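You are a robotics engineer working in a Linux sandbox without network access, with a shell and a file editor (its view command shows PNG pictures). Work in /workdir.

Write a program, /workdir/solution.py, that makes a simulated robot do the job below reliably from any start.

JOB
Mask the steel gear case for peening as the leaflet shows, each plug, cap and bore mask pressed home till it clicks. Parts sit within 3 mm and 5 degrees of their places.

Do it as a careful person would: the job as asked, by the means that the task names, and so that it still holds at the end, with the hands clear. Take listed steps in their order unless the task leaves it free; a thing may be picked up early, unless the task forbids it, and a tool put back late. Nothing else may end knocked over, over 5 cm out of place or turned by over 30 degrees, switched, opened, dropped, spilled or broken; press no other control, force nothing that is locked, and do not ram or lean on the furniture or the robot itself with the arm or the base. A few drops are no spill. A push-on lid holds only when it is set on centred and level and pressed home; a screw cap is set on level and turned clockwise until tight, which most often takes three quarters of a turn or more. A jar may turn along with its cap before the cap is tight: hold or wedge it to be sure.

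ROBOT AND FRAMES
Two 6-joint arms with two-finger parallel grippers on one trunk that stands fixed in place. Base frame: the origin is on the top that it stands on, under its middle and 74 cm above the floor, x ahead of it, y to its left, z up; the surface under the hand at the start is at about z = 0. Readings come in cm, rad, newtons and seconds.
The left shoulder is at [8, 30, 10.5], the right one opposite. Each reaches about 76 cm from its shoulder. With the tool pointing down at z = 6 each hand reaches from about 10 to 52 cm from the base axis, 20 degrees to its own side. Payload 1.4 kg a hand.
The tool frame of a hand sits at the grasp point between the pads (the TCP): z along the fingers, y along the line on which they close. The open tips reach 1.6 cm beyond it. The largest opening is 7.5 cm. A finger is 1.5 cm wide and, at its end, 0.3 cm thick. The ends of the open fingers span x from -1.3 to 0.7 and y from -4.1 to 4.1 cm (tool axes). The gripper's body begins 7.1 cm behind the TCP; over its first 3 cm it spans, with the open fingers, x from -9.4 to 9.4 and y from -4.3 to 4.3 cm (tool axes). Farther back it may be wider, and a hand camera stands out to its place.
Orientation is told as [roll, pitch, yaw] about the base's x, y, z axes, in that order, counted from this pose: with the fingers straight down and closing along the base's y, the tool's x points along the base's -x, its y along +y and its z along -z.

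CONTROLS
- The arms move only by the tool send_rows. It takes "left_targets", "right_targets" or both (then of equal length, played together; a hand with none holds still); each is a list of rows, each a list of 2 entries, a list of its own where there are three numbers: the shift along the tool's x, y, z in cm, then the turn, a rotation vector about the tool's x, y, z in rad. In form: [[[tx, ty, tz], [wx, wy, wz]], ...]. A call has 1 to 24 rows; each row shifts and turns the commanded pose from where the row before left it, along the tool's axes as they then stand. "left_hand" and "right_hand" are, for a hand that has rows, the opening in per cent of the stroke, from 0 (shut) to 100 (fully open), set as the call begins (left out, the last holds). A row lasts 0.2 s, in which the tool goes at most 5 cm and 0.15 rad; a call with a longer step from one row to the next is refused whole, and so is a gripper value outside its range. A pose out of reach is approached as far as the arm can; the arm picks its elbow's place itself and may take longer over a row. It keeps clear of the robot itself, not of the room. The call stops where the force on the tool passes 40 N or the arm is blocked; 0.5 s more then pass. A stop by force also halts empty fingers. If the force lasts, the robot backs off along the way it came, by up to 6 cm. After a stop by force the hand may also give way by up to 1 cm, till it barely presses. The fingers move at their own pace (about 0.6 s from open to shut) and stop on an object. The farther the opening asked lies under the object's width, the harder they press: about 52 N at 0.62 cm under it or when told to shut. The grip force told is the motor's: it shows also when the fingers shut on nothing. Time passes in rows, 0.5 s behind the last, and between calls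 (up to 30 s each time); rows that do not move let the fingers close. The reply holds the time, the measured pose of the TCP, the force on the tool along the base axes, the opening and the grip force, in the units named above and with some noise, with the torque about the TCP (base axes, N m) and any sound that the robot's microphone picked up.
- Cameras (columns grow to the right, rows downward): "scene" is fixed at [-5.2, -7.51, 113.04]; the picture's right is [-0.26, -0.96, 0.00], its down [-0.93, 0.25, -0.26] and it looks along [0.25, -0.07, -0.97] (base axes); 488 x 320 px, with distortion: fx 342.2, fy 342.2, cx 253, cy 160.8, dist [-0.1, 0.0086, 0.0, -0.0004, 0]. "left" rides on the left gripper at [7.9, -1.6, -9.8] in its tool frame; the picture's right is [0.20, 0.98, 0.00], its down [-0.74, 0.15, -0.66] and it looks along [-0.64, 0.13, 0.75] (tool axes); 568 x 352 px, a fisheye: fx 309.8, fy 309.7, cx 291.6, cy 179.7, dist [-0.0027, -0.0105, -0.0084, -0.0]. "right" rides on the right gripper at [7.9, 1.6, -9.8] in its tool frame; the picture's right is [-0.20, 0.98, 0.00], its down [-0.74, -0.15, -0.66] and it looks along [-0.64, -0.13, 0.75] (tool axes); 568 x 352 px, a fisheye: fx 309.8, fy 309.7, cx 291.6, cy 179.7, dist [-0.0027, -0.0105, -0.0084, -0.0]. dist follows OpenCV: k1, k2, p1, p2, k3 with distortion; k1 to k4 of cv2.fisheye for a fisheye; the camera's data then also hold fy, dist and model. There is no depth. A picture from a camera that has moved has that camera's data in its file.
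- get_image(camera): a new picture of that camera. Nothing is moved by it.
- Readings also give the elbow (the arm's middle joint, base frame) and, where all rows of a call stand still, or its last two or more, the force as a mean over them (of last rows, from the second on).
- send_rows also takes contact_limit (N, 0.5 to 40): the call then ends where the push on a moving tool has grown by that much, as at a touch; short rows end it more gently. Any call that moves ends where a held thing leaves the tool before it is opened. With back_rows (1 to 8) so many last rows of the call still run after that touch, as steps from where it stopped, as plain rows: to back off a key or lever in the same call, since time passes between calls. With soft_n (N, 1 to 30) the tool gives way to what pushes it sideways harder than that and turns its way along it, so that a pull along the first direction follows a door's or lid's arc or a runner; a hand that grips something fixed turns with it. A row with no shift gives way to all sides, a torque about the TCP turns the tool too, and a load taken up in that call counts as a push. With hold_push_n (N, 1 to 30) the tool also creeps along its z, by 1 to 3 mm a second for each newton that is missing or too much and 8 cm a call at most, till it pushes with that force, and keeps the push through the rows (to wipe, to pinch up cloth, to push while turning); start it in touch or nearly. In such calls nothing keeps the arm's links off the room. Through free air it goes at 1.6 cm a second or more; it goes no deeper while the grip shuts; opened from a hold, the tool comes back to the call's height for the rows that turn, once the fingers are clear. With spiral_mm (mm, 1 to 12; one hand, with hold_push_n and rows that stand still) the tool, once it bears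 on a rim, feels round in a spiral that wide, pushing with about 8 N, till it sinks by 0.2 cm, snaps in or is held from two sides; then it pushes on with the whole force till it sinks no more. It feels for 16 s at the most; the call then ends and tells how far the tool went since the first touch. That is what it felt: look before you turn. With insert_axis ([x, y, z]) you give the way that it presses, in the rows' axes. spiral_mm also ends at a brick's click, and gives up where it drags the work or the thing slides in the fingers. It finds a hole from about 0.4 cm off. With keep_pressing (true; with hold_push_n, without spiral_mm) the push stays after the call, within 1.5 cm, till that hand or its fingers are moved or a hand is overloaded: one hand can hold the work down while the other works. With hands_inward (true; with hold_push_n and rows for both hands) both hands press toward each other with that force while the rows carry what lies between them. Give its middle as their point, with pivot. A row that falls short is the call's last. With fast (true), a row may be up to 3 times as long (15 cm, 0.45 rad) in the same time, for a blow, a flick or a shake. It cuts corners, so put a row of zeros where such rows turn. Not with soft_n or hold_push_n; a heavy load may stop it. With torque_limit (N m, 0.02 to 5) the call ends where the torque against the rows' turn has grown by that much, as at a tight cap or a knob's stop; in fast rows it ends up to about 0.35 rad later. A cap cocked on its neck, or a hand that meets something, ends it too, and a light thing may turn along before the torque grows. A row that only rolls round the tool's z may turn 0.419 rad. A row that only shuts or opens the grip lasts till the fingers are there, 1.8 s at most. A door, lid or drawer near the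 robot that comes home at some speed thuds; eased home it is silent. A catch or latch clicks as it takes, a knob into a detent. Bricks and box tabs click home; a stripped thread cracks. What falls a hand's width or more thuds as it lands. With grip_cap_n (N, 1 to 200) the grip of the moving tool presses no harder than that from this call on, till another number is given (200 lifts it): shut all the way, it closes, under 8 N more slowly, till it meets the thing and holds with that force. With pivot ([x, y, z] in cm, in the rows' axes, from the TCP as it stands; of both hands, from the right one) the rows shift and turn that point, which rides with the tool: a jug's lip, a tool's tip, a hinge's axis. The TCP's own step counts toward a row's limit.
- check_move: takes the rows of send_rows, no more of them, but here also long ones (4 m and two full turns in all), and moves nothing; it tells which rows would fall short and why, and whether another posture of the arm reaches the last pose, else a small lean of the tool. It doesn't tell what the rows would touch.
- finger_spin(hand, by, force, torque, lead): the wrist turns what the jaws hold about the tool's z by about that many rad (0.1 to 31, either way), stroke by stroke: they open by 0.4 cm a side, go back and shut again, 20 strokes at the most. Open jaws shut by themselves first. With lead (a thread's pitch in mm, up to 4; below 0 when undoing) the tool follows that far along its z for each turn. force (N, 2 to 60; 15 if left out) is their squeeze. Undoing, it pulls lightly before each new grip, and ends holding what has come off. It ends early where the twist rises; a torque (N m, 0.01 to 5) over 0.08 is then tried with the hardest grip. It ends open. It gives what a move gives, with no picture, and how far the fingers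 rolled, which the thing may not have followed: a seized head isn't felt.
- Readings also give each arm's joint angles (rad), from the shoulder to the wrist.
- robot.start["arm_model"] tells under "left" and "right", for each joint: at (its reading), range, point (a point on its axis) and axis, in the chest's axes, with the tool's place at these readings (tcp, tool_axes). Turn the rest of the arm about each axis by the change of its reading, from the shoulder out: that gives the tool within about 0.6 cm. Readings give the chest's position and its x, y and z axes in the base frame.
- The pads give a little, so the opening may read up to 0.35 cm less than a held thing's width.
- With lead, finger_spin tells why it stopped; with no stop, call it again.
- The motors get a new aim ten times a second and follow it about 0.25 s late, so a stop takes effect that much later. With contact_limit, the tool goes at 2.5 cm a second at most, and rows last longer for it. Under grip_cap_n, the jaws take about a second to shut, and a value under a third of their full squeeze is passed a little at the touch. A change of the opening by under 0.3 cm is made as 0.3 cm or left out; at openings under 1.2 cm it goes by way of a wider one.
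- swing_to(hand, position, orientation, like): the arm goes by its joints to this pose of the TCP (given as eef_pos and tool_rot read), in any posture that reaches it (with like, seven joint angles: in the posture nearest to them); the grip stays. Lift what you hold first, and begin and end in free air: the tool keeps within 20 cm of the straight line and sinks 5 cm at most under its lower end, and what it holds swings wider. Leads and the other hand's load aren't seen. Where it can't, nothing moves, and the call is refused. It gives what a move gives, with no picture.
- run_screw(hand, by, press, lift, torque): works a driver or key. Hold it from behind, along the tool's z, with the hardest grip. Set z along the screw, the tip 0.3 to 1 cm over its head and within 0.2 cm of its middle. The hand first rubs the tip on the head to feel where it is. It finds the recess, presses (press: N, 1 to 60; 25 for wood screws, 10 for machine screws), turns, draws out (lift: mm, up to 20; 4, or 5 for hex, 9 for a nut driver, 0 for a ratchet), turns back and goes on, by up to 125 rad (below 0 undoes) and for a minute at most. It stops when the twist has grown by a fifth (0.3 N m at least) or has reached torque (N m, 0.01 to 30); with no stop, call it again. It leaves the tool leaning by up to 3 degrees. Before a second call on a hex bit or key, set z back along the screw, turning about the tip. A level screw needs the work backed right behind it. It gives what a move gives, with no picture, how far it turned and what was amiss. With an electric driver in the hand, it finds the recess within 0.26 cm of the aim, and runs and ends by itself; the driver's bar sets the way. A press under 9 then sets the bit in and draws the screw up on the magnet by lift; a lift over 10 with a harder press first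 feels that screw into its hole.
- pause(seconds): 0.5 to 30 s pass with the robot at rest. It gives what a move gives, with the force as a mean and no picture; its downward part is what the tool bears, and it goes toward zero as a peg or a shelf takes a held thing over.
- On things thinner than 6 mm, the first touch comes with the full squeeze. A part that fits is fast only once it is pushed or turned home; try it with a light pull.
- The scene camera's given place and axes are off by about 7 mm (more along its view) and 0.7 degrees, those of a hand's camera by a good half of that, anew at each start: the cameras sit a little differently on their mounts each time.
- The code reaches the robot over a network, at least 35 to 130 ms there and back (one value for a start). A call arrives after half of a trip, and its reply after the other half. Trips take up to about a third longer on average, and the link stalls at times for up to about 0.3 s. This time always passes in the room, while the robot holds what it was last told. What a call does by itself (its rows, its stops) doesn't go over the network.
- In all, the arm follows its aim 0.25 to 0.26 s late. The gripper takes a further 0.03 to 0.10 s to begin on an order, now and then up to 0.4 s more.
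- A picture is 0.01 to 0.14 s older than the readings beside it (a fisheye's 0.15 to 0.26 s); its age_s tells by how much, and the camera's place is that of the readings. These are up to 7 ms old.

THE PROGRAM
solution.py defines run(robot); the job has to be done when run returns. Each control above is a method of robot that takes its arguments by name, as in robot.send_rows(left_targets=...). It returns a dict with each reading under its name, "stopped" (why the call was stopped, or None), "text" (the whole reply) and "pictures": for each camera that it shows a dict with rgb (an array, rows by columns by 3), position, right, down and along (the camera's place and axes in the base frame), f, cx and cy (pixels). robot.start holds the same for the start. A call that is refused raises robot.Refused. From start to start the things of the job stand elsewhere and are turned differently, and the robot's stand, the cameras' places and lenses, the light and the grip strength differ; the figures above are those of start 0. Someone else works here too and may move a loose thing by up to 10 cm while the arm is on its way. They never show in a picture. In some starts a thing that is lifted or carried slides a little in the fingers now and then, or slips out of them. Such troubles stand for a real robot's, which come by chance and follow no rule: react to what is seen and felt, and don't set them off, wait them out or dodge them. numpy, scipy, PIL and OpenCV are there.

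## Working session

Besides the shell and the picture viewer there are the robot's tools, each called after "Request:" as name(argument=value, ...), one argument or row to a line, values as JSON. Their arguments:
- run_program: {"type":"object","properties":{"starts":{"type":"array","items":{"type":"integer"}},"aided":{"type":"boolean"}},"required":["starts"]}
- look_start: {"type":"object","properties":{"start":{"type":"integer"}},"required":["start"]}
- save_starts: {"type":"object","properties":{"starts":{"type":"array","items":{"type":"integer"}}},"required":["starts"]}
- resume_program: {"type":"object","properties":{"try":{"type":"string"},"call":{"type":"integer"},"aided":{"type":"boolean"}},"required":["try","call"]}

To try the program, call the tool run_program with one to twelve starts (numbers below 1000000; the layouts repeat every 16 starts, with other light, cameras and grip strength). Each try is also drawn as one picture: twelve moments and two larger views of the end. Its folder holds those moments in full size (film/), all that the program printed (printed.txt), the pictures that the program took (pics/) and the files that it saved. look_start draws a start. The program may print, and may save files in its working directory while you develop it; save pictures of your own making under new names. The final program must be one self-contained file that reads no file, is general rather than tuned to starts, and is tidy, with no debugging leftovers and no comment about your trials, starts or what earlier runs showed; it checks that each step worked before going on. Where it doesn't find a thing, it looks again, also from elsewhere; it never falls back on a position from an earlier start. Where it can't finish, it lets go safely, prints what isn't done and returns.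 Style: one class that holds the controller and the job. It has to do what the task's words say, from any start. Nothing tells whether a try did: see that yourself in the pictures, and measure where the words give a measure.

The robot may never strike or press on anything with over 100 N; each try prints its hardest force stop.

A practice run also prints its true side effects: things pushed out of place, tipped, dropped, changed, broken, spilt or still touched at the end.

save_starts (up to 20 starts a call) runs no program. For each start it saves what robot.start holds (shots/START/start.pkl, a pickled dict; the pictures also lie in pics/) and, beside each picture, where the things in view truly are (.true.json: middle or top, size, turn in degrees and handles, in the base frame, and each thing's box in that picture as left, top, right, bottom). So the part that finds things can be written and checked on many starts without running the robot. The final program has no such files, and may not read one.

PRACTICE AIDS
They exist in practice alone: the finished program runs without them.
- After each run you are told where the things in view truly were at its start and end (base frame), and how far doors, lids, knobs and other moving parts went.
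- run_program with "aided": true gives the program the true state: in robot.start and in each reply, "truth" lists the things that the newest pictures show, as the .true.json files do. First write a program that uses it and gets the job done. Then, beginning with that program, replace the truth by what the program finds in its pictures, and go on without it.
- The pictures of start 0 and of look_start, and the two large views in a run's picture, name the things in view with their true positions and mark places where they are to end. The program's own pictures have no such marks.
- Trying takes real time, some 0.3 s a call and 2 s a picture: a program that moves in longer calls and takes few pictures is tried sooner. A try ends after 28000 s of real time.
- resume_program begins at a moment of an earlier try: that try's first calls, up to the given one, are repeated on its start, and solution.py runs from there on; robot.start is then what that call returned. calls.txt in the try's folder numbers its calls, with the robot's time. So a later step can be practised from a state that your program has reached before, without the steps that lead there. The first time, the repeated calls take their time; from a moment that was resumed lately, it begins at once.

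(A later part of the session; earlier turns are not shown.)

```bash
cd /workdir && sed -n 1,470p src/e_job.py
```

```text
# ---------------------------------------------------------------- the controller and the job

STILL = [[0.0, 0.0, 0.0], [0.0, 0.0, 0.0]]
PARKED = np.array([0.7, -0.35, 2.1, 1.3, 0.0, 0.0])
STANDOFF = 3.5
HOVER = 0.55
# The parts are of rubber, and keep their shape only in a light grip.
LIGHT_GRIP, FULL_GRIP = 12, 200
# Where to aim beside a seat's middle, try after try: along and across the way that the camera looks.
SEARCH = [(0, 0), (0, 0), (0.12, 0), (-0.12, 0), (0, 0.1), (0, -0.1), (0.23, 0), (-0.23, 0)]
# A dying wobble frees a joint of its friction, and leaves it at its aim.
WOBBLE = 3 * np.sin(np.arange(1, 17) * np.pi / 2) * np.linspace(15 / 16, 0, 16)
SHOULDER = np.eye(6)[1]
ERROR_SPREAD = np.array([0.035] * 6 + [0.02] * 4 + [0.5] * 3 + [0.008] * 3)


class Masker:
    """Finds the case and the parts, turns each part upright and presses it home.

    A step that does not work raises RuntimeError; the job then puts down what it holds and tries again.
    """

    def __init__(self, robot):
        self.robot = robot
        self.now = robot.start
        self.random = np.random.default_rng(0)
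        self.lens = {hand: make_view(robot.start["pictures"][hand]) for hand in SIDE}
        self.told_mount = {hand: np.linalg.inv(self.read_pose(hand)) @ self.lens[hand].told for hand in SIDE}
        self.errors = {hand: np.zeros(16) for hand in SIDE}
        self.slack = {hand: np.zeros(6) for hand in SIDE}
        self.held = {hand: None for hand in SIDE}
        self.finger_fits = {}
        self.case_fits = []
        self.case = None
        self.filled = set()
        self.parts = []
        self.bare = np.zeros(GRID.shape[:2], bool)
        self.meetings = {}
        self.clicks = 0
        self.map_bench()

    # ------------------------------------------------------------ readings

    def read_pose(self, hand):
        axes = Rotation.from_euler("xyz", self.now[hand + "_tool_rot"]).as_matrix() @ DOWN
        return pose(self.now[hand + "_eef_pos"], axes)

    def joints(self, hand):
        return joints_for(SIDE[hand], self.read_pose(hand))

    def gap(self, hand):
        return self.now[hand + "_finger_gap"]

    def tool_at(self, hand, joints, errors=None):
        """Where the tool truly is at these readings of the joints."""
        errors = self.errors[hand] if errors is None else errors
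        return arm_shape(SIDE[hand], joints + joint_error(SIDE[hand], joints, errors))[0]

    def tool(self, hand):
        return self.tool_at(hand, self.joints(hand))

    def joints_to(self, hand, tool):
        """The readings of the joints at which the tool truly has this pose."""
        true = joints = joints_for(SIDE[hand], tool)
        for _ in range(2):
            joints = true - joint_error(SIDE[hand], joints, self.errors[hand])
        return joints

    def room(self, hand, tools):
        """How far the arm is from a joint's stop or the post between the arms; below zero where it is out of reach."""
        true = joints_for(SIDE[hand], tools)
        joints = true - self.errors[hand][:6]
        _, shoulder, _, wrist = arm_shape(SIDE[hand], true)
        post = np.min([np.linalg.norm((shoulder + share * (wrist - shoulder))[..., :2], axis=-1)
                       for share in (0.6, 0.8, 1.0)], 0)
        return np.min([(joints - JOINT_LOW).min(-1), (JOINT_HIGH - joints).min(-1), true[..., 2] - JOINT_LOW[2],
                       (post - 9) / 15], 0)

    def mount(self, hand, errors=None):
        return self.told_mount[hand] @ nudge((self.errors[hand] if errors is None else errors)[10:])

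    # ------------------------------------------------------------ free space

    def map_bench(self):
        """Takes all that was never seen to be bare wood as standing there: low, or rising away from the robot."""
        taken = ~self.bare
        if self.case is not None:
            taken &= ~self.on_case(GRID, 1.0)
        taken = cv2.morphologyEx(taken.astype(np.uint8), cv2.MORPH_OPEN, np.ones((9, 9), np.uint8))
        far = cv2.morphologyEx(taken * (GRID[..., 0] > 42), cv2.MORPH_CLOSE, np.ones((25, 25), np.uint8))
        far = cv2.morphologyEx(far, cv2.MORPH_OPEN, np.ones((33, 33), np.uint8))
        self.low = 1.6 * grown(taken, 1)
        self.tall = np.minimum(1.5 * CELL * np.cumsum(grown(far, 4), axis=0), 28)
        raise_disc(self.tall, np.zeros(3), 6.5, 100)
        for side in SIDE.values():
            raise_disc(self.tall, np.array([6.0, 30.0 * side, 0]), 4.5, 14)

    def on_case(self, points, margin):
        return (np.abs((points - self.case[:3, 3]) @ self.case[:3, :2]) < np.array(PLATE[:2]) + margin).all(-1)

    def heights(self, without=None, low=True):
        """How high things stand on each cell of the bench."""
        heights = np.maximum(self.tall, self.low * low)
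        if self.case is None:
            return np.maximum(heights, 6)
        heights = np.maximum(heights, PLATE[2] * self.on_case(GRID, 0.1))
        for index, (kind, _, _) in enumerate(SEATS):
            seat, part = seat_place(self.case, index), PARTS[kind]
            raise_disc(heights, seat[:3, 3], BOSSES[kind][0] + 0.1, BOSS_TOP)
            top = seat[2, 3] + part.length if index in self.filled else BOSSES[kind][2]
            raise_disc(heights, seat[:3, 3], part.head + 0.2, top)
        for other in self.parts:
            if other is not without and low:
                part = PARTS[other.kind]
                raise_disc(heights, other.spot, max(part.radius, 1.3), other.spot[2] + 0.8)
                if part.lying is None:
                    raise_disc(heights, other.spot, 1.5, part.length)
        return heights

    @staticmethod
    def clearance(heights, tools, points):
        """How far the lowest of these points of the hand stays above what stands under it."""
        points = carry(tools, points)
        return (points[..., 2] - heights[cells(points)]).min(-1)

    def load_points(self, hand):
        held = self.held[hand]
        points = hand_points(self.gap(hand))
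        return points if held is None else np.vstack([points, carry(held.grip, part_points(held.kind))])

    def apart(self, hand, tools):
        """The distance between this hand at these poses and the other hand where it is."""
        other = carry(self.tool(OTHER[hand]), self.load_points(OTHER[hand]))
        return cKDTree(other).query(carry(tools, self.load_points(hand)))[0].min(-1)

    # ------------------------------------------------------------ moving

    def call(self, control, **arguments):
        self.now = getattr(self.robot, control)(**arguments)
        self.clicks += any(sound in str(self.now.get("heard")) for sound in ("snap", "click"))
        for hand, held in self.held.items():
            if held is not None and self.gap(hand) < 0.25:
                self.held[hand] = None
                self.lose(held.kind, self.tool(hand)[:3, 3])
                raise RuntimeError(f"the {NAMES[held.kind]} slipped out of the {hand} hand")
        return self.now

    def jog(self, hand, changes, **options):
        """Changes the aims of an arm's joints, row by row; returns why it was stopped, if it was."""
        aims = arm_shape(SIDE[hand], self.joints(hand) + self.slack[hand] + np.vstack([np.zeros(6), changes]))[0]
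        rows = [[step[:3].tolist(), step[3:].tolist()] for step in step_between(aims[:-1], aims[1:])]
        for first in range(0, len(rows), 24):
            stopped = self.call("send_rows", **{hand + "_targets": rows[first:first + 24]}, **options)["stopped"]
            if stopped:
                self.slack[hand] = np.zeros(6)
                return stopped
        return None

    def follow(self, hand, path, **options):
        """Runs the arm through joint readings that lie close together, leading each joint by its friction."""
        start = self.joints(hand)
        aims = path + JOINT_FRICTION * np.clip((path[-1] - np.vstack([start, path])[-2]) / 0.0015, -1, 1)
        stopped = self.jog(hand, aims - start - self.slack[hand], **options)
        if not stopped:
            self.note_slack(hand, start, aims[-1])
        return stopped

    def note_slack(self, hand, start, aim):
        """Keeps track of how far each joint's aim lies ahead of it within its friction."""
        moved = self.joints(hand) - start
        within = np.clip(aim - self.joints(hand), -JOINT_FRICTION, JOINT_FRICTION)
        self.slack[hand] = np.where(np.abs(moved) > 0.002, np.sign(moved) * JOINT_FRICTION, within)

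    def glide(self, hand, goal, pace=1.5, **options):
        """Moves the tool in a straight line, by about pace cm a row; returns why it was stopped, if it was."""
        start = self.tool(hand)
        step = step_between(start, goal)
        count = int(max(np.linalg.norm(step[:3]) / pace, np.linalg.norm(step[3:]) / 0.09)) + 1
        shares = np.arange(1, count + 1)[:, None] / count
        return self.follow(hand, self.joints_to(hand, start @ nudge(shares * step)), **options)

    def settle(self, hand, goal, point, within, tries=3):
        """Moves up to a pose and corrects till a point that rides with the tool is within so much of its place."""
        for _ in range(tries):
            miss = (carry(self.tool(hand), [point]) - carry(goal, [point]))[0] @ goal[:3, :3]
            if np.linalg.norm(miss / within) < 1:
                return
            if self.glide(hand, goal):
                raise RuntimeError(f"the {hand} hand met something")

    def swing(self, hand, joints):
        start, goal = self.joints(hand), arm_shape(SIDE[hand], joints)[0]
        try:
            stopped = self.call("swing_to", hand=hand, position=goal[:3, 3].tolist(),
                                orientation=Rotation.from_matrix(goal[:3, :3] @ DOWN).as_euler("xyz").tolist())["stopped"]
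            self.note_slack(hand, start, joints)
        except self.robot.Refused:
            count = int(np.abs(joints - start).sum() / 0.1) + 1
            stopped = self.follow(hand, np.linspace(start, joints, count + 1)[1:])
        if stopped or np.linalg.norm(self.read_pose(hand)[:3, 3] - goal[:3, 3]) > 2.5:
            raise RuntimeError(f"the {hand} arm did not get through: {stopped}")

    def travel(self, hand, goal, alone=True):
        """Takes the tool to a pose by the first route that keeps clear of the bench and of the other hand."""
        if alone:
            self.park(OTHER[hand])
        start, end = self.joints(hand), self.joints_to(hand, goal)
        routes = [[]] + [route for lift in np.outer((0.2, 0.45), [0, -1, 0, 0, 0, 0])
                         for route in ([start + lift], [end + lift], [start + lift, end + lift])]
        tucked = [np.r_[joints[0], PARKED[1:5], joints[5]] for joints in (start, end)]
        routes += [tucked[:1], tucked[1:], tucked]
        detours = self.random.normal((start + end) / 2 - 0.3 * SHOULDER, [0.3, 0.3, 0.3, 0.3, 0.3, 0.8], (40, 6))
        routes += [[joints] for joints in np.clip(detours, JOINT_LOW + 0.1, JOINT_HIGH - 0.1)]
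        heights, points, best = self.heights(), self.load_points(hand), (-np.inf,)
        for route in routes:
            stops = [start] + route + [end]
            tools = self.tool_at(hand, np.vstack([np.linspace(*leg, 30) for leg in zip(stops, stops[1:])]))
            spare = np.inf
            for space, wanted in ((self.clearance(heights, tools, points), 2.5), (self.apart(hand, tools), 5.0)):
                way = np.linalg.norm(tools[:, None, :3, 3] - tools[[0, -1], :3, 3], axis=-1)
                spare = min(spare, (space - np.minimum(wanted, (space[[0, -1]] - 0.5 + 0.1 * way).min(1))).min())
            if spare > best[0]:
                best = (spare, stops)
            if spare >= 0:
                break
        if best[0] < -1.5:
            raise RuntimeError(f"no free way for the {hand} hand")
        for before, stop in zip(best[1], best[1][1:]):
            for joints in np.linspace(before, stop, int(abs(stop[0] - before[0]) / 1.5) + 2)[1:]:
                self.swing(hand, joints)

    def park(self, hand):
        joints = PARKED * [SIDE[hand], 1, 1, 1, 1, 1]
        if np.abs(self.joints(hand) - joints).max() > 0.15:
            self.travel(hand, self.tool_at(hand, joints), alone=False)

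    def set_gap(self, hand, gap):
        if abs(self.gap(hand) - gap) > 0.2:
            self.call("send_rows", **{hand + "_targets": [STILL], hand + "_hand": float(100 * gap / STROKE)})

    def squeeze(self, hand, force):
        self.call("send_rows", **{hand + "_targets": [STILL] * 4, hand + "_hand": 0}, grip_cap_n=force)

    def shut(self, hand, kind, place):
        self.squeeze(hand, LIGHT_GRIP)
        if self.gap(hand) < 0.25:
            raise RuntimeError(f"the {hand} hand shut on nothing")
        self.held[hand] = SimpleNamespace(kind=kind, grip=centred(np.linalg.inv(self.tool(hand)) @ place, kind))

    def release(self, hand, spare=0.9):
        self.held[hand] = None
        self.set_gap(hand, self.gap(hand) + spare)

    # ------------------------------------------------------------ looking

    def look(self, camera):
        self.call("pause", seconds=0.5)
        view = make_view(self.robot.get_image(camera=camera)["pictures"][camera])
        view.camera, view.readings = camera, {hand: (self.joints(hand), self.gap(hand)) for hand in SIDE}
        add_colours(view)
        return self.place_camera(view)

    def place_camera(self, view):
        """Gives a picture its camera's true pose, as far as known, and the pixels that the robot itself fills."""
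        view.hands = [(self.tool_at(hand, joints), gap) for hand, (joints, gap) in view.readings.items()]
        view.pose, blocked = view.told, np.zeros(view.rgb.shape[:2], np.uint8)
        if view.camera in SIDE:
            joints, gap = view.readings[view.camera]
            view.tool = self.tool_at(view.camera, joints)
            view.pose = view.tool @ self.mount(view.camera)
            blocked = blocked_by_hand(view, view.tool, gap)
        view.blocked = grown(blocked, 2) > 0
        return view

    def shows(self, hand, tools, points):
        """Which points of the bench a hand's camera shows from each of these poses, and from how far."""
        lens, cameras = self.lens[hand], tools @ self.mount(hand)
        lens.pose = self.mount(hand)
        free = grown(blocked_by_hand(lens, np.eye(4), self.gap(hand)), 8) == 0
        seen = carry(np.linalg.inv(cameras), points)
        spots = pixels(lens, seen)
        column, row = np.moveaxis(np.clip(spots, 0, np.array(free.shape[::-1]) - 1).astype(int), -1, 0)
        return inside(lens, spots, 14) & free[row, column], np.linalg.norm(seen, axis=-1)

    def lookouts(self, hand):
        """A fresh set of poses high over the bench that this arm reaches."""
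        low, high = np.array([[-1.7, -0.7, 1.0, -0.6, -0.7, -1.8], [1.7, 0.7, 2.7, 1.4, 0.7, 1.8]])
        tools = self.tool_at(hand, self.random.uniform(low, high, (9000, 6)))
        x, y, z = tools[:, :3, 3].T
        tools = tools[(tools[:, 2, 2] < -0.5) & (z > 9) & (z < 28) & (x > 12) & (y * SIDE[hand] > -10) & (abs(y) < 58)]
        return tools[self.clearance(self.heights(), tools, hand_points(STROKE)) > 4][:700]

    def aim_at(self, hand, point, distance, chance):
        """A pose from which the camera looks down on a point, clear of the fingers; None if there is none."""
        lens = self.lens[hand]
        lens.pose = self.mount(hand)
        sight = rays(lens, lens.centre * [1, 0.45])
        leans = turn(list(product((0, -0.3, 0.3), np.arange(-0.75, 0.76, 0.25), [0])))
        axes = (HEADINGS[:, None] @ DOWN @ leans).reshape(-1, 3, 3)
        tools = pose(point - axes @ (lens.pose[:3, 3] + distance * sight), axes)
        room = self.room(hand, tools)
        fine = (room > 0.05) & (self.clearance(self.heights(), tools, hand_points(self.gap(hand))) > 2.5)
        score = (np.minimum(room, 0.3) - 2 * (axes @ sight)[:, 2] + chance * self.random.random(len(tools))
                 - 0.02 * np.abs(joints_for(SIDE[hand], tools)[:, 3:] - [1.0, 0, 0]).sum(1))
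        return tools[np.where(fine, score, -np.inf).argmax()] if fine.any() else None

    # ------------------------------------------------------------ finding the case and the arms' errors

    def see_fingers(self, view):
        hand, slope = view.camera, {}

        def strength(spots, normals, reach):
            slope.setdefault(reach, slopes(view, min(2.0, 0.5 + 0.15 * reach)))
            return (sample(slope[reach], spots) * normals).sum(-1) / 0.8

        edges = finger_edges(view.readings[hand][1])
        seen = np.linalg.inv(self.mount(hand))
        stiffness = adjoint(seen).T @ np.diag(ERROR_SPREAD[10:] ** -2.0) @ adjoint(seen)
        fit = fit_edges(view, seen, lambda _: edges, strength, (22, 14, 8, 5, 3, 2, 2), stiffness)
        if fit and fit.share > 0.6 and fit.hits > getattr(self.finger_fits.get(hand), "hits", 0):
            spread = np.linalg.inv(fit.firmness + 0.2 * stiffness) + np.diag([0.03] * 3 + [0.003] * 3) ** 2
            fit.weights = np.linalg.cholesky(np.linalg.inv(spread)).T
            self.finger_fits[hand] = fit
            self.reckon()

    def see_case(self, view, case=None):
        """Fits the case in a hand camera's picture; None if it is not about where it is thought to be."""
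        covered = view.blocked.astype(np.uint8)
        for index in self.filled:
            silhouette(view, seat_place(self.case, index), PARTS[SEATS[index][0]].shape, covered)
        held = self.held[view.camera]
        if held is not None:
            silhouette(view, view.tool @ held.grip, PARTS[held.kind].shape, covered)
        covered = grown(covered, 3)
        edges, strength = case_edges(self.filled), case_strength(view, covered)
        seen = np.linalg.inv(view.pose) @ (self.case if case is None else case)
        stiffness = np.diag(np.array([2.0] * 3 + [0.1] * 3) ** -2)
        for search in (False, True):
            start = search_case(view, seen, self.filled, covered) if search else seen
            fit = fit_edges(view, start, lambda _: edges, strength, (7, 5, 4, 3, 2, 2), stiffness)
            if fit and fit.hits > 80 and fit.share > 0.55:
                return fit
        return None

    def learn(self, view, fit):
        """Adds a sight of the case to those from which the arms' errors are reckoned."""
        spread = adjoint(fit.seen) @ np.linalg.inv(fit.firmness) @ adjoint(fit.seen).T
        spread += np.diag([0.05] * 3 + [0.0025] * 3) ** 2
        self.case_fits.append(SimpleNamespace(
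            hand=view.camera, joints=view.readings[view.camera][0], camera=np.linalg.inv(fit.seen),
            weights=np.linalg.cholesky(np.linalg.inv(spread)).T))
        self.reckon()
        self.place_camera(view)

    def reckon(self):
        """Finds the joint errors, camera mounts and place of the case that best explain all sights so far."""
        start = np.eye(4) if self.case is None else self.case

        def case_at(values):
            return start @ pose([values[32], values[33], 0], turn(UP * values[34]))

        def misses(values):
            found = [values[32:] / [2.0, 2.0, 0.1]]
            for hand, errors in zip(SIDE, values[:32].reshape(2, 16)):
                found.append(errors / ERROR_SPREAD)
                mount, fingers = self.mount(hand, errors), self.finger_fits.get(hand)
                if fingers:
                    found.append(fingers.weights @ step_between(fingers.seen, np.linalg.inv(mount)))
                fits = [fit for fit in self.case_fits if fit.hand == hand]
                if fits:
                    joints, cameras, weights = (np.array([getattr(fit, name) for fit in fits])
                                                for name in ("joints", "camera", "weights"))
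                    steps = step_between(case_at(values) @ cameras, self.tool_at(hand, joints, errors) @ mount)
                    found.append((weights @ steps[..., None]).ravel())
            return np.concatenate(found)

        values = least_squares(misses, np.r_[self.errors["left"], self.errors["right"], 0, 0, 0], loss="soft_l1",
                               f_scale=2.0, x_scale=np.r_[ERROR_SPREAD, ERROR_SPREAD, 1, 1, 0.03], max_nfev=25).x
        self.errors = dict(zip(SIDE, values[:32].reshape(2, 16)))
        if self.case is not None:
            self.case = case_at(values)

    def case_views(self, hand):
        """Poses that show much of the case, each as unlike the ones before it as can be."""
        tools = self.lookouts(hand)
        shown, distance = self.shows(hand, tools, carry(self.case, case_edges()[0][::12]))
        slant = (tools @ self.mount(hand))[:, 2, 3] / distance.mean(1)
        worth = shown.mean(1) * ramp(slant, 0.4, 0.7) * ramp(distance.mean(1), 55, 25)
        joints, novelty = joints_for(SIDE[hand], tools) * [1.5, 2, 2, 1.5, 1.5, 0.6], np.full(len(tools), 2.5)
        while True:
            best = (worth * novelty).argmax()
            novelty = np.minimum(novelty, np.linalg.norm(joints - joints[best], axis=1))
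            yield tools[best]

    def find_case(self):
        for hand in SIDE:
            self.park(hand)
        view = self.look("scene")
        self.case = find_case_from_above(view, self.filled)[0]
        return view

    def calibrate(self):
        """Looks at the case from several poses of each arm; returns the pictures."""
        for hand in SIDE:
            self.set_gap(hand, STROKE)
        views = [self.find_case()]
        for hand in sorted(SIDE, key=lambda hand: -SIDE[hand] * self.case[1, 3]):
            good = 0
            for _, tool in zip(range(12), self.case_views(hand)):
                self.travel(hand, tool)
                views.append(self.look(hand))
                self.see_fingers(views[-1])
                view = self.place_camera(views[-1])
                cases = [self.case] + [self.case @ pose(axes=turn(UP * np.pi))] * (not self.case_fits)
                fits = [(fit.hits, k, fit) for k, fit in enumerate(self.see_case(view, case) for case in cases) if fit]
                if fits:
                    self.case = cases[max(fits)[1]]
                    self.learn(view, max(fits)[2])
                    good += 1
                if good == 5:
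                    break
            if good < 3 or hand not in self.finger_fits:
                raise RuntimeError(f"the {hand} camera could not make out the case and the fingers")
        return views

    # ------------------------------------------------------------ finding the parts

    def lose(self, kind, point):
        """Notes where a part was last known to be, so that it is looked for there."""
        self.parts.append(SimpleNamespace(kind=kind, spot=point * [1, 1, 0] + UP * 0.8, place=None, worth=0.5, fails=0))

    def forget(self, part):
        self.parts = [other for other in self.parts if other is not part]

    def loose_blobs(self, view, kind):
        """The patches of a kind's colour that are not on a seated part and lie on the bench."""
        found = []
        seats = [middle(seat_place(self.case, index), kind) for index in self.filled if SEATS[index][0] == kind]
        for blob in blobs(view, kind):
            sight = rays(view, blob.centre)
            seated = any(np.linalg.norm(np.cross(seat - view.pose[:3, 3], sight)) < 1.0 for seat in seats)
            reach = min(np.hypot(blob.spot[0] - 6, blob.spot[1] - 30 * side) for side in SIDE.values())
            steel = kind == "white" and self.on_case(on_level(view, blob.centre, np.array([PLATE[2], 4])), 0.5).any()
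            if not seated and not steel and reach < 64 and blob.spot[0] > 0 and sight[2] < -0.45:
                found.append(blob)
        return found

    def note_bench(self, view):
        if view.camera not in SIDE:
            return
        near = np.linalg.norm(GRID[..., :2] - view.pose[:2, 3], axis=-1) < 1.4 * view.pose[2, 3]
        clear = cv2.erode(((view.wood | view.coloured) & ~view.blocked).astype(np.float32), np.ones((3, 3)))
        for height in (0, 1.4):
            spots = project(view, GRID[near] + UP * height)
            self.bare[near] |= inside(view, spots) & (sample(clear, spots) > 0.5)

    def note_parts(self, view):
        for kind in ORDER:
            for blob in self.loose_blobs(view, kind):
                around = (grown(blob.mask, 9) > grown(blob.mask, 4)) & ~view.blocked
                bench = (view.wood | (view.light < 0.38))[around].mean() if around.any() else 0
                worth = bench * np.exp(-np.log(blob.size) ** 2) * (1 if view.camera in SIDE else 0.4)
                if worth < 0.15 or self.tall[cells(blob.spot)] > 2.5:
                    continue
                known = [part for part in self.parts if part.kind == kind
                         and np.linalg.norm(part.spot - blob.spot) < 1.4 + PARTS[kind].radius]
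                if not known:
                    self.parts.append(SimpleNamespace(kind=kind, spot=blob.spot, place=None, worth=worth, fails=0))
                elif worth > known[0].worth:
                    known[0].spot, known[0].worth = blob.spot, worth
```

```bash
cd /workdir && sed -n 470,920p src/e_job.py; cat x3.py; cat src/dev_tail.py 2>/dev/null || cat dev_tail.py
```

```text
                    known[0].spot, known[0].worth = blob.spot, worth

    def sweep(self, views=()):
        """Looks the bench over with both hands' cameras, till all within reach has been seen."""
        points = GRID[::8, ::8].reshape(-1, 3)
        reach = np.min([np.hypot(points[:, 0] - 6, points[:, 1] - 30 * side) for side in SIDE.values()], 0)
        wanted = (reach > 8) & (reach < 60) & (points[:, 0] > 4) & (points[:, 0] < 58) & (abs(points[:, 1] + 15) < 65)
        points, views = points[wanted], [self.place_camera(view) for view in views]

        def covers(hand, tools):
            shown, distance = self.shows(hand, tools, points)
            return shown & (distance < 48) & ((tools @ self.mount(hand))[:, 2, 3, None] > 0.62 * distance)

        unseen = np.ones(len(points))
        for view in views:
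            self.note_bench(view)
            if view.camera in SIDE:
                unseen *= 1 - 0.8 * covers(view.camera, view.tool[None])[0]
        self.map_bench()
        for hand in SIDE:
            self.set_gap(hand, STROKE)
            tools = self.lookouts(hand)
            cover = covers(hand, tools)
            for _ in range(5):
                gain = cover @ (unseen * (points[:, 1] * SIDE[hand] > -6))
                if gain.max() < 20:
                    break
                self.travel(hand, tools[gain.argmax()])
                views.append(self.look(hand))
                self.note_bench(views[-1])
                unseen *= 1 - 0.9 * cover[gain.argmax()]
        self.map_bench()
        for view in views:
            self.note_parts(view)

    def floors_near(self, spot):
        """The heights of the surfaces on which a part that shows here may rest."""
        around = spot + np.vstack([ring(12) * radius for radius in (0.5, 1.5, 2.5)])
        if self.on_case(around, 0).any():
            return (0.0, PLATE[2], BOSS_TOP + 0.1)
        return (0.0, 1.6) if self.low[cells(around)].any() else (0.0,)

    def make_out(self, view, part):
        """Finds the pose of a loose part in a close picture; False if nothing like it shows near its place."""
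        kind, fits = part.kind, []
        if part.place is not None:
            fit = track_part(view, kind, part.place, (0.4, 0.15, 0.15), 12)
            if fit and fit.share > 0.8:
                fits.append((fit.share, fit))
        near = sorted(self.loose_blobs(view, kind), key=lambda blob: np.linalg.norm(blob.spot - part.spot))
        if not fits and near and np.linalg.norm(near[0].spot - part.spot) < 12:
            for guess in resting_guesses(view, kind, near[0], self.floors_near(near[0].spot))[:4]:
                fit = track_part(view, kind, guess.place, (0.4, 0.15, 0.12), 6)
                if fit and fit.share > 0.5 and guess.match > 0.4:
                    fits.append((fit.share + guess.match - 0.08 * guess.odd, fit))
        if not fits:
            return False
        part.place = max(fits, key=lambda fit: fit[0])[1].place
        if PARTS[kind].is_cap:
            end, facing, tone = cap_mouth(view, kind, part.place)
            if facing > 0.25 and (tone < 0.7) == bool(end):
                part.place = flipped(part.place, kind)
        part.spot, part.worth = middle(part.place, kind), 1.0
        self.parts = [other for other in self.parts if other is part or other.kind != kind
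                      or np.linalg.norm(other.spot - part.spot) > 1.4 + PARTS[kind].radius]
        return True

    def examine(self, part):
        """Takes a close look at a part, with the hand that will likely pick it up."""
        reach = {hand: np.hypot(part.spot[0] - 6, part.spot[1] - 30 * side) for hand, side in SIDE.items()}
        fitters = self.fitters(part.kind)
        pickers = fitters if PARTS[part.kind].lying is None else [OTHER[hand] for hand in fitters]
        hands = sorted(SIDE, key=lambda hand: reach[hand] - 100 * (hand in pickers and reach[hand] < 46))
        looks = 0
        for hand, distance in product(hands, (19, 24, 30)):
            tool = self.aim_at(hand, part.spot, distance, 0.5 * (looks + part.fails))
            if tool is None:
                continue
            self.travel(hand, tool)
            view = self.look(hand)
            self.note_bench(view)
            if self.make_out(view, part):
                return self.map_bench()
            looks += 1
            if looks > (part.worth > 0.45):
                break
        self.forget(part)
        raise RuntimeError(f"no {NAMES[part.kind]} where one seemed to be")

    def next_part(self, kind):
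        """The part to take next; if none is known, the bench is searched again."""
        def known():
            return [part for part in self.parts if part.kind == kind]

        if not known():
            for hand in SIDE:
                self.park(hand)
            self.note_parts(self.look("scene"))
        if not known():
            self.sweep()
        if not known():
            raise RuntimeError(f"no {NAMES[kind]} in sight")
        return max(known(), key=lambda part: part.worth + (part.place is not None) - 0.7 * part.fails)

    # ------------------------------------------------------------ handling a part

    def open_seats(self, kind):
        return [index for index, seat in enumerate(SEATS) if seat[0] == kind and index not in self.filled]

    def seat_poses(self, hand, kind, grip):
        """For each open seat and heading: the seat, the tool's pose with the part home, and the joints' room."""
        seats = np.repeat(self.open_seats(kind), len(HEADINGS))
        tools = np.vstack([seat_place(self.case, index) @ pose(axes=HEADINGS) @ np.linalg.inv(grip)
                           for index in self.open_seats(kind)])
        above = shifted(tools, UP * (way_in(kind) + STANDOFF))
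        return seats, tools, np.minimum(self.room(hand, tools), self.room(hand, above))

    def fitters(self, kind):
        """The hands that reach an open seat of this kind; those that do so with ease, if there are any."""
        room = {hand: self.seat_poses(hand, kind, head_hold(kind, PARTS[kind].take))[2].max() for hand in SIDE}
        return [hand for hand in SIDE if room[hand] >= min(0.15, max(room.values()))]

    def useful(self, hand, use, fitters):
        return (use == "fit" and hand in fitters) or (use == "pass" and OTHER[hand] in fitters)

    def plan_pick(self, part):
        fitters, ways = self.fitters(part.kind), grips(part.kind, part.place)
        for careful in (True, False):
            heights, best = self.heights(part, careful), None
            heights -= np.clip(heights[cells(part.spot)] - underside(part.place, part.kind), 0, 0.6)
            for hand, way in product(SIDE, ways):
                if not len(way.tools):
                    continue
                room = np.minimum(self.room(hand, way.tools), self.room(hand, backed(way.tools, STANDOFF)))
                points = hand_points(way.gap)
                space = np.min([self.clearance(heights, backed(way.tools, by), points) for by in (0, 1.5)], 0)
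                change = np.linalg.norm(step_between(self.tool(hand), backed(way.tools, STANDOFF))
                                        / ([3.0] * 3 + [0.5] * 3), axis=1)
                score = (2 * np.minimum(room, 0.2) - way.cost - 0.1 * np.minimum(change, 1.5)
                         + self.useful(hand, way.use, fitters) * (1.0 if part.fails < 2 else -0.2)
                         + 0.2 * min(part.fails, 3) * self.random.random(len(room)))
                score[(room < 0.04) | (space < 0)] = -np.inf
                if score.max() > (-np.inf if best is None else best.score):
                    use = way.use if self.useful(hand, way.use, fitters) else "move"
                    best = SimpleNamespace(score=score.max(), hand=hand, tool=way.tools[score.argmax()],
                                           gap=way.gap, use=use)
            if best:
                return best
        raise RuntimeError(f"no way to take a {NAMES[part.kind]}")

    def pick(self, part):
        """Lifts a part, after a last look from just above it; returns the plan that it was taken by."""
        plan = self.plan_pick(part)
        for _ in range(4):
            hand, above = plan.hand, backed(plan.tool, STANDOFF)
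            self.set_gap(hand, plan.gap)
            self.travel(hand, above)
            if not self.make_out(self.look(hand), part):
                raise RuntimeError(f"lost sight of a {NAMES[part.kind]}")
            plan = self.plan_pick(part)
            change = step_between(above, backed(plan.tool, STANDOFF))
            if plan.hand == hand and np.linalg.norm(change[:3]) < 1.6 and np.linalg.norm(change[3:]) < 0.35:
                break
        else:
            raise RuntimeError(f"a {NAMES[part.kind]} shows differently in each picture")
        place, part.place = part.place, None
        self.set_gap(hand, plan.gap)
        self.glide(hand, backed(plan.tool, 1.6))
        stopped = self.glide(hand, plan.tool, contact_limit=15)
        if stopped and step_between(self.tool(hand), plan.tool)[2] > 0.35:
            raise RuntimeError(f"the fingers met something beside a {NAMES[part.kind]}")
        if not stopped:
            self.settle(hand, plan.tool, UP * TIP, np.array([0.12, 0.2, 0.25]), 2)
        self.shut(hand, part.kind, place)
        self.forget(part)
        self.glide(hand, shifted(backed(self.tool(hand), 1.5), UP * 2.5))
        return plan

    def put_down(self, hand):
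        """Sets the held part on a free spot, placed and turned so that it can be taken as its seat needs."""
        held = self.held[hand]
        kind, heights = held.kind, self.heights()
        resting = resting_like(self.tool(hand) @ held.grip, kind)
        free = cv2.distanceTransform((heights == 0).astype(np.uint8), cv2.DIST_L2, 5) * CELL - PARTS[kind].radius
        spots = GRID[::8, ::8][(free[::8, ::8] > 2.2) & (GRID[::8, ::8, 0] > 12)]
        spots = spots[(abs(spots[:, 1]) < 36) & (spots[:, 0] < 46)]
        turns = pose(spots[:, None], HEADINGS[::2]).reshape(-1, 4, 4)
        tools = turns @ resting @ np.linalg.inv(held.grip)
        room = np.minimum(self.room(hand, tools), self.room(hand, shifted(tools, UP * STANDOFF)))
        onward, fitters = np.full(len(tools), -1.0), self.fitters(kind)
        for picker, way in product(SIDE, grips(kind, resting)):
            if self.useful(picker, way.use, fitters) and len(way.tools):
                for tool in way.tools[(way.cost <= way.cost.min()) & (way.cost < 0.1)][::6]:
                    onward = np.maximum(onward, self.room(picker, turns @ backed(tool, STANDOFF)))
        score = np.minimum(room, 0.15) + np.minimum(onward, 0.3) + 0.04 * np.minimum(free[cells(turns[:, :3, 3])], 6)
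        order = [k for k in np.argsort(-score)[:600] if room[k] > 0.04]
        order = [k for k, space in zip(order, self.clearance(heights, backed(tools[order], 0.3),
                                                             hand_points(self.gap(hand) + 1))) if space > 0]
        if not order:
            raise RuntimeError(f"no free spot for a {NAMES[kind]}")
        tool, place = tools[order[0]], turns[order[0]] @ resting
        self.travel(hand, shifted(tool, UP * STANDOFF))
        self.glide(hand, shifted(tool, UP * 0.8))
        self.glide(hand, tool, contact_limit=8)
        self.release(hand)
        self.parts.append(SimpleNamespace(kind=kind, spot=middle(place, kind), place=place, worth=1.0, fails=0))
        self.glide(hand, backed(self.tool(hand), STANDOFF))

    def see_held(self, view, hand):
        """Finds in the hand's own picture how the part lies in its fingers."""
        held = self.held[hand]
        fit = track_part(view, held.kind, view.tool @ held.grip, (0.25, 0.12, 0.08), 12)
        if not fit or fit.share < 0.5:
            raise RuntimeError(f"the {NAMES[held.kind]} does not lie in the fingers as it should")
        held.grip = np.linalg.inv(view.tool) @ fit.place

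    def plan_pass(self, giver):
        """The giver's pose for a pass, and which of the two crossed poses the taker has."""
        held, taker = self.held[giver], OTHER[giver]
        if giver not in self.meetings:
            spots = np.array(list(product((17, 21, 25, 30, 35), (-12, -6, 0, 6, 12), (7, 10, 13))), float)
            leans = turn(list(product(np.arange(-1.2, 1.21, 0.3), np.arange(-1.2, 1.21, 0.3), [0])))
            self.meetings[giver] = pose(spots[:, None], (HEADINGS[::2, None] @ DOWN @ leans).reshape(-1, 3, 3))
            self.meetings[giver] = self.meetings[giver][self.room(giver, self.meetings[giver]) > 0.25]
        tools = self.meetings[giver]
        takers = taker_poses(tools @ held.grip, tools, held.kind, PARTS[held.kind].take)
        room = np.minimum(np.minimum(self.room(taker, takers), self.room(taker, backed(takers, 9))),
                          self.room(giver, tools))
        wrists = carry(takers, [[-4.4, 0, -26]])[..., 0, :2], carry(tools, [[-4.4, 0, -20]])[..., 0, :2]
        post = np.minimum(*(np.linalg.norm(wrist, axis=-1) for wrist in wrists))
        score = (np.minimum(room, 0.45) - 0.015 * tools[:, 2, 3] - 0.15 * self.on_case(tools[:, :3, 3], 4)
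                 - np.maximum(17 - post, 0))
        heights = self.heights()
        for crossing, index in zip(*np.unravel_index(np.argsort(-score, axis=None)[:3000], score.shape)):
            poses = np.array([tools[index], takers[crossing, index], backed(takers[crossing, index], 9)])
            if room[crossing, index] > 0.1 and self.clearance(heights, poses, hand_points(3)).min() > 2.5:
                return tools[index], crossing
        raise RuntimeError("no place for the hands to meet")

    def pass_on(self, giver):
        """Passes a part that is held by its foot to the other hand, which takes it by the head."""
        taker, held = OTHER[giver], self.held[giver]
        kind, part = held.kind, PARTS[held.kind]
        self.travel(giver, self.plan_pass(giver)[0])
        view = self.look(giver)
        self.see_held(view, giver)
        tool, crossing = self.plan_pass(giver)
        if np.linalg.norm(step_between(self.tool(giver), tool) / ([2.0] * 3 + [0.2] * 3)) > 1:
            crossing = int(np.argmax(self.room(taker, taker_poses(view.tool @ held.grip, view.tool, kind, part.take))))
        gap = 2 * part.head + 1.0
        for take in np.arange(part.take, 0.5, -0.1):
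            fingers = carry(taker_poses(held.grip, np.eye(4), kind, take)[crossing], np.vstack(finger_points(gap)))
            if not (fingers[:, 0] < EDGE + 0.22)[fingers[:, 2] < TIP + 0.2].any():
                break
        else:
            raise RuntimeError(f"too little of the {NAMES[kind]} stands out of the fingers")
        place = self.tool(giver) @ held.grip
        goal = taker_poses(place, self.tool(giver), kind, take)[crossing]
        self.set_gap(taker, gap)
        self.travel(taker, backed(goal, 9), alone=False)
        self.glide(taker, backed(goal, 2.2), pace=2.5)
        view = self.look(taker)
        fit = track_part(view, kind, self.tool(giver) @ held.grip, (0.5, 0.25, 0.05), 22)
        if not fit or fit.share < 0.5:
            raise RuntimeError(f"the {taker} camera does not make out the {NAMES[kind]} in the other hand")
        if part.is_cap and cap_mouth(view, kind, fit.place)[2] < 0.6:
            held.grip = flipped(held.grip, kind)
            raise RuntimeError(f"the {NAMES[kind]} is held the wrong way round")
        goal = taker_poses(fit.place, self.tool(giver), kind, take)[crossing]
        self.settle(taker, goal, UP * TIP, np.array([0.12, 0.15, 0.15]))
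        self.shut(taker, kind, fit.place)
        self.release(giver)
        self.glide(giver, self.tool(giver) @ pose([-3.5, 0, -2.5]))
        self.park(giver)

    # ------------------------------------------------------------ fitting a part

    def go_over_seat(self, hand):
        """Chooses a seat for the held part and takes it there, high enough to clear all that is on the case."""
        held = self.held[hand]
        seats, tools, room = self.seat_poses(hand, held.kind, held.grip)
        shown = self.shows(hand, shifted(tools, UP * 2), carry(self.case, case_edges()[0][::12]))[0].mean(1)
        others = self.seat_poses(OTHER[hand], held.kind, held.grip)[2].reshape(-1, len(HEADINGS)).max(1)
        score = (2 * np.minimum(room, 0.25) + np.minimum(shown, 0.5) - 0.3 * (others > 0.15).repeat(len(HEADINGS))
                 - 5 * (room < 0.03) - 5 * (self.clearance(self.heights(), tools, hand_points(3)[-50:]) < 0.5))
        best = score.argmax()
        self.travel(hand, shifted(tools[best], UP * (6.5 - carry(tools[best], [held.grip[:3, 3]])[0, 2])))
        return seats[best]

    def see_mouth(self, hand, seat, learn=False):
        """Finds the case and the held part in one picture; returns the part's pose as it first meets its seat."""
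        view = self.look(hand)
        fit = self.see_case(view)
        if not fit:
            raise RuntimeError("the case is not where it was")
        if learn:
            self.learn(view, fit)
        self.see_held(view, hand)
        mouth = shifted(seat_place(view.pose @ fit.seen, seat), UP * way_in(SEATS[seat][0]))
        return pose(mouth[:3, 3], axes_from(mouth[:3, 2], (view.tool @ self.held[hand].grip)[:3, 0]))

    def foot(self, hand):
        """Where the held part's foot is, and how it moves with each joint."""
        tools = self.tool_at(hand, self.joints(hand) + 1e-3 * np.vstack([np.zeros(6), np.eye(6)]))
        feet = (tools @ self.held[hand].grip)[:, :3, 3]
        return feet[0], (feet[1:] - feet[0]).T / 1e-3

    def off_aim(self, hand, point):
        """The turns of the wrist after which the shoulder alone lowers the foot onto a point, and their way in cm."""
        foot, rates = self.foot(hand)
        turns = np.r_[0, 0, 0, np.linalg.solve(rates[:, [1, 3, 4]], point - foot)[1:], 0]
        return turns, np.linalg.norm(rates @ turns)

    def trim(self, hand, point):
        """Aims the foot by the wrist alone, as the other joints stick and have play."""
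        wrist = np.array([0, 0, 0, 1, 1, 0])
        for _ in range(4):
            turns, way = self.off_aim(hand, point)
            if way < 0.035:
                return
            rise = np.minimum(np.arange(1, len(WOBBLE) + 1) / 3, 1)
            self.jog(hand, wrist * (np.outer(rise, turns - self.slack[hand]) + np.outer(WOBBLE, JOINT_FRICTION)))
            self.slack[hand] = self.slack[hand] * (1 - wrist)

    def lower(self, hand, by):
        """Lowers or lifts the foot by the shoulder alone, which keeps it on one arc."""
        lead = SHOULDER * (np.sign(by) * JOINT_FRICTION - self.slack[hand])
        change = lead - SHOULDER * by / self.foot(hand)[1][2, 1]
        if not self.jog(hand, np.linspace(0, change, 4 + int(5 * abs(by)))[1:]):
            self.slack[hand] = self.slack[hand] + lead

    def line_up(self, hand, seat, mouth, aside):
        """Brings the held part upright and just over its seat, till a picture shows it there; returns the mouth."""
        for attempt in range(5):
            held, tool = self.held[hand], self.tool(hand)
            across = unit(tool[:3, 1] * [1, 1, 0])
            goal = shifted(mouth, aside[0] * np.cross(UP, across) + aside[1] * across)
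            left, way = step_between(goal, tool @ held.grip), self.off_aim(hand, goal[:3, 3])[1]
            if abs(left[2] - HOVER) > 0.3 or np.linalg.norm(left[3:]) > 0.07 or way > 0.5:
                joints = self.joints_to(hand, goal @ np.linalg.inv(held.grip))
                above = self.tool_at(hand, joints + SHOULDER * HOVER / self.foot(hand)[1][2, 1])
                if np.linalg.norm(left[:2]) > 1:
                    self.glide(hand, shifted(above, UP * max(left[2] - HOVER, 0)))
                self.glide(hand, above, pace=0.5)
            elif attempt and way < 0.05:
                break
            self.trim(hand, goal[:3, 3])
            mouth = self.see_mouth(hand, seat)
        return mouth

    def dip(self, hand, mouth):
        """Lowers the part lightly; True if it went in, else it is lifted again."""
        def depth():
            return mouth[2, 3] - self.foot(hand)[0][2]

        for goal in (0.75, 0.9):
            self.lower(hand, goal - depth())
            if depth() > 0.5:
                return True
        self.lower(hand, -1.2 - HOVER)
        return False

    def press(self, hand, axis):
        """Pushes along an axis of the tool till the part clicks; False if it does not."""
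        clicks = self.clicks
        for force in (20, 30, 30):
            self.call("send_rows", **{hand + "_targets": [STILL] * 5}, hold_push_n=force, insert_axis=axis.tolist())
            self.slack[hand] = np.zeros(6)
            if self.clicks > clicks:
                return True
        return False

    def fit(self, hand):
        """Takes the held part to an open seat and presses it home."""
        held, seat = self.held[hand], self.go_over_seat(hand)
        mouth, clicks = self.see_mouth(hand, seat, learn=True), self.clicks
        for aside in SEARCH:
            mouth = self.line_up(hand, seat, mouth, aside)
            if self.dip(hand, mouth):
                break
        else:
            raise RuntimeError(f"the {NAMES[held.kind]} does not find its seat")
        if self.clicks == clicks:
            self.squeeze(hand, FULL_GRIP)
            self.press(hand, -held.grip[:3, 2])
        self.release(hand)
        self.filled.add(seat)
        self.glide(hand, shifted(self.tool(hand), UP * STANDOFF))

    # ------------------------------------------------------------ the job

    def advance(self, kind):
        """Brings one part a step nearer: to its seat, or to a spot from which it can be taken there."""
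        part = self.next_part(kind)
        try:
            if part.place is None:
                self.examine(part)
            plan = self.pick(part)
        except RuntimeError:
            part.fails, part.place = part.fails + 1, None
            raise
        if plan.use == "move":
            self.put_down(plan.hand)
        elif plan.use == "pass":
            self.pass_on(plan.hand)
            self.fit(OTHER[plan.hand])
        else:
            self.fit(plan.hand)

    def let_go(self):
        """Backs both hands off, and puts down what they hold."""
        for hand in sorted(SIDE, key=lambda hand: self.held[hand] is not None):
            try:
                tool = self.tool(hand)
                if self.apart(hand, tool) < 5 or self.clearance(self.heights(), tool, self.load_points(hand)) < 2:
                    self.glide(hand, backed(tool, STANDOFF))
                if self.held[hand] is not None:
                    self.put_down(hand)
            except RuntimeError as trouble:
                print(f"While letting go: {trouble}.")

    def work(self):
        self.sweep(self.calibrate())
        for kind in ORDER:
            for _ in range(8 + 4 * len(self.open_seats(kind))):
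                if not self.open_seats(kind):
                    break
                try:
                    self.advance(kind)
                except RuntimeError as trouble:
                    print(f"Trying again: {trouble}.")
                    self.let_go()
            if self.open_seats(kind):
                return

    def run(self):
        try:
            self.work()
            for hand in SIDE:
                self.park(hand)
        except RuntimeError as trouble:
            print(f"Stopped: {trouble}.")
        missing = [NAMES[kind] for kind in ORDER for _ in self.open_seats(kind)]
        print("Not fitted: " + ", ".join(missing) + "." if missing else "The case is masked.")


def run(robot):
    Masker(robot).run()
_press = Dev.press
def press(s, hand, axis):
    s.look(hand); r = _press(s, hand, axis); s.look(hand); return r
Dev.press = press
_lower = Dev.lower
def lower(s, hand, by):
    if by < 0: s.look(hand)
    _lower(s, hand, by)
Dev.lower = lower
_shut = Dev.shut; _done = set()
def shut(s, hand, kind, place):
    _shut(s, hand, kind, place)
    key = (kind, s.held[OTHER[hand]] is None)
    if key not in _done and PROBE and key[1]:
        _done.add(key); out = []
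        for f in (6, 25, 200, 12): s.squeeze(hand, f); s.call("pause", seconds=0.5); out.append((f, s.gap(hand), s.now[hand + "_gripper_force"]))
        note("   squash", kind, out)
Dev.shut = shut
PROBE = True
def work(s):
    s.sweep(s.calibrate())
    for kind in ORDER:
        n = len(s.open_seats(kind)); bad = 0
        for _ in range(6):
            if len(s.open_seats(kind)) < n or bad > 2: break
            try: s.advance(kind)
            except RuntimeError as t: bad += 1; s.let_go()
Dev.work = work


# ======== development tail
import pickle as _pk, time as _tm, traceback as _tb
np.set_printoptions(precision=2, suppress=True, linewidth=170)
_LOG = []
_NOTES = open("notes.txt", "w")
def note(*a): print(*a, file=_NOTES, flush=True)
class Recorder:
    def __init__(s, robot): s.r = robot; s.start = robot.start; s.Refused = robot.Refused; _LOG.append(("start", {}, robot.start)); s.n = 0
    def __getattr__(s, name):
        def f(**k):
            s.n += 1
            try: r = getattr(s.r, name)(**k)
            except s.Refused as e: _LOG.append((name, k, str(e))); note("   refused", name, e); raise
            _LOG.append((name, k, r))
            extra = [l for l in r["text"].split("\n") if l and not l.startswith(("left", "right", "chest", "clock"))] if name != "get_image" else []
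            if r.get("stopped") or extra: note("   reply", s.n, name, r.get("stopped"), extra)
            return r
        return f
_track = track_part
_VIEWS = []
def track_part(view, kind, place, spread, span):
    f = _track(view, kind, place, spread, span)
    note("   track", view.n, kind, None if not f else f"share {f.share:.2f} hits {f.hits} moved {(middle(f.place,kind)-middle(place,kind))} turn {np.degrees(np.arccos(min(1,f.place[:3,2]@place[:3,2]))):.0f} mid {middle(f.place,kind)} tilt {np.degrees(np.arccos(f.place[2,2])):.0f}" + (f" mouth {np.round(cap_mouth(view,kind,f.place),2)}" if PARTS[kind].is_cap else ""))
    _VIEWS.append((view.n, kind, view.pose, place, f and f.place, f and f.share, view.hands, spread, span))
    return f
class Dev(Masker):
    def look(s, camera):
        v = super().look(camera); v.n = s.robot.n; return v
    def see_case(s, view, case=None):
        f = super().see_case(view, case)
        note("   case", view.n, view.camera, None if not f else f"share {f.share:.2f} hits {f.hits} off {step_between(s.case, view.pose @ f.seen) * [1,1,1,57,57,57]}")
        return f
    def plan_pick(s, part):
        p = super().plan_pick(part); note("   plan", p.hand, p.use, round(p.gap, 2), "z", p.tool[:3, 2], "score %.2f" % p.score); return p
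    def settle(s, hand, goal, point, within, tries=3):
        n = s.robot.n; super().settle(hand, goal, point, within, tries)
        note("   settle", s.robot.n - n, (carry(s.tool(hand), [point]) - carry(goal, [point]))[0] @ goal[:3, :3])
    def shut(s, hand, kind, place):
        try: super().shut(hand, kind, place)
        finally: note("   shut", hand, s.gap(hand), s.now[hand + "_gripper_force"])
    def see_held(s, view, hand):
        super().see_held(view, hand); g = s.held[hand].grip; note("   held foot", g[:3, 3], "axis", g[:3, 2])
    def see_mouth(s, hand, seat, learn=False):
        m = super().see_mouth(hand, seat, learn); T = s.tool(hand); y = unit(T[:3, 1] * [1, 1, 0]); A = np.array([np.cross(UP, y), y, UP]); s.A = A
        note("   mouth", s.robot.n, "foot-mouth", A @ (s.foot(hand)[0] - m[:3, 3]), "way %.3f" % s.off_aim(hand, m[:3, 3])[1], "tilt", np.degrees(A @ ((T @ s.held[hand].grip)[:3, 2] - m[:3, 2]))[:2]); s.mouth = m; return m
    def trim(s, hand, point):
        n = s.robot.n; w = s.off_aim(hand, point)[1]; super().trim(hand, point); note("   trim", s.robot.n - n, "%.3f -> %.3f" % (w, s.off_aim(hand, point)[1]))
    def lower(s, hand, by):
        super().lower(hand, by); note("   lower %.2f" % by, "foot-mouth", s.A @ (s.foot(hand)[0] - s.mouth[:3, 3]), "F", s.now[hand + "_ft_force"])
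    def press(s, hand, axis):
        n = s.robot.n; r = super().press(hand, axis)
        note("   pressed", r, "calls", s.robot.n - n, s.held[hand] and s.A @ (s.foot(hand)[0] - s.mouth[:3, 3]), "F", s.now.get(hand + "_mean force"), s.now[hand + "_ft_force"], s.gap(hand)); return r
    def sweep(s, views=()):
        super().sweep(views)
        for h in SIDE: note("errors", h, np.degrees(s.errors[h][:10]), s.errors[h][10:13], np.degrees(s.errors[h][13:]))
        note("case", s.case[:3, 3], [(p.kind, p.spot[:2].round(0).tolist(), round(float(p.worth), 2)) for p in sorted(s.parts, key=lambda p: p.kind)])
        cv2.imwrite("map.png", np.clip(s.heights()[::-1, ::-1] * 20, 0, 255).astype(np.uint8))
def _wrap(name):
    base = getattr(Dev, name)
    def f(s, *a, **k):
        note(f"[{s.robot.n} t={s.now['clock']:.0f} real={_tm.time()-_T0:.0f}]", name, *[(x.kind, x.spot) if hasattr(x, "spot") else x for x in a if isinstance(x, (str, int, np.integer)) or hasattr(x, "spot")])
        try: return base(s, *a, **k)
        except RuntimeError as e:
            if name in ("advance", "calibrate"): note("!!", e)
            raise
    setattr(Dev, name, f)
for _n in ("calibrate", "sweep", "advance", "examine", "pick", "put_down", "pass_on", "fit", "dip", "let_go"): _wrap(_n)
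_T0 = _tm.time()
#EXTRA
def run(robot):
    m = Dev(Recorder(robot))
    try: m.run()
    except KeyboardInterrupt: pass
    except Exception: note(_tb.format_exc()); print(_tb.format_exc()[-1200:])
    finally:
        note("end", m.now["clock"], _tm.time() - _T0)
        _pk.dump((_LOG, _VIEWS, {k: v for k, v in m.__dict__.items() if k not in ("robot", "meetings", "now")}), open("log.pkl", "wb"))
```

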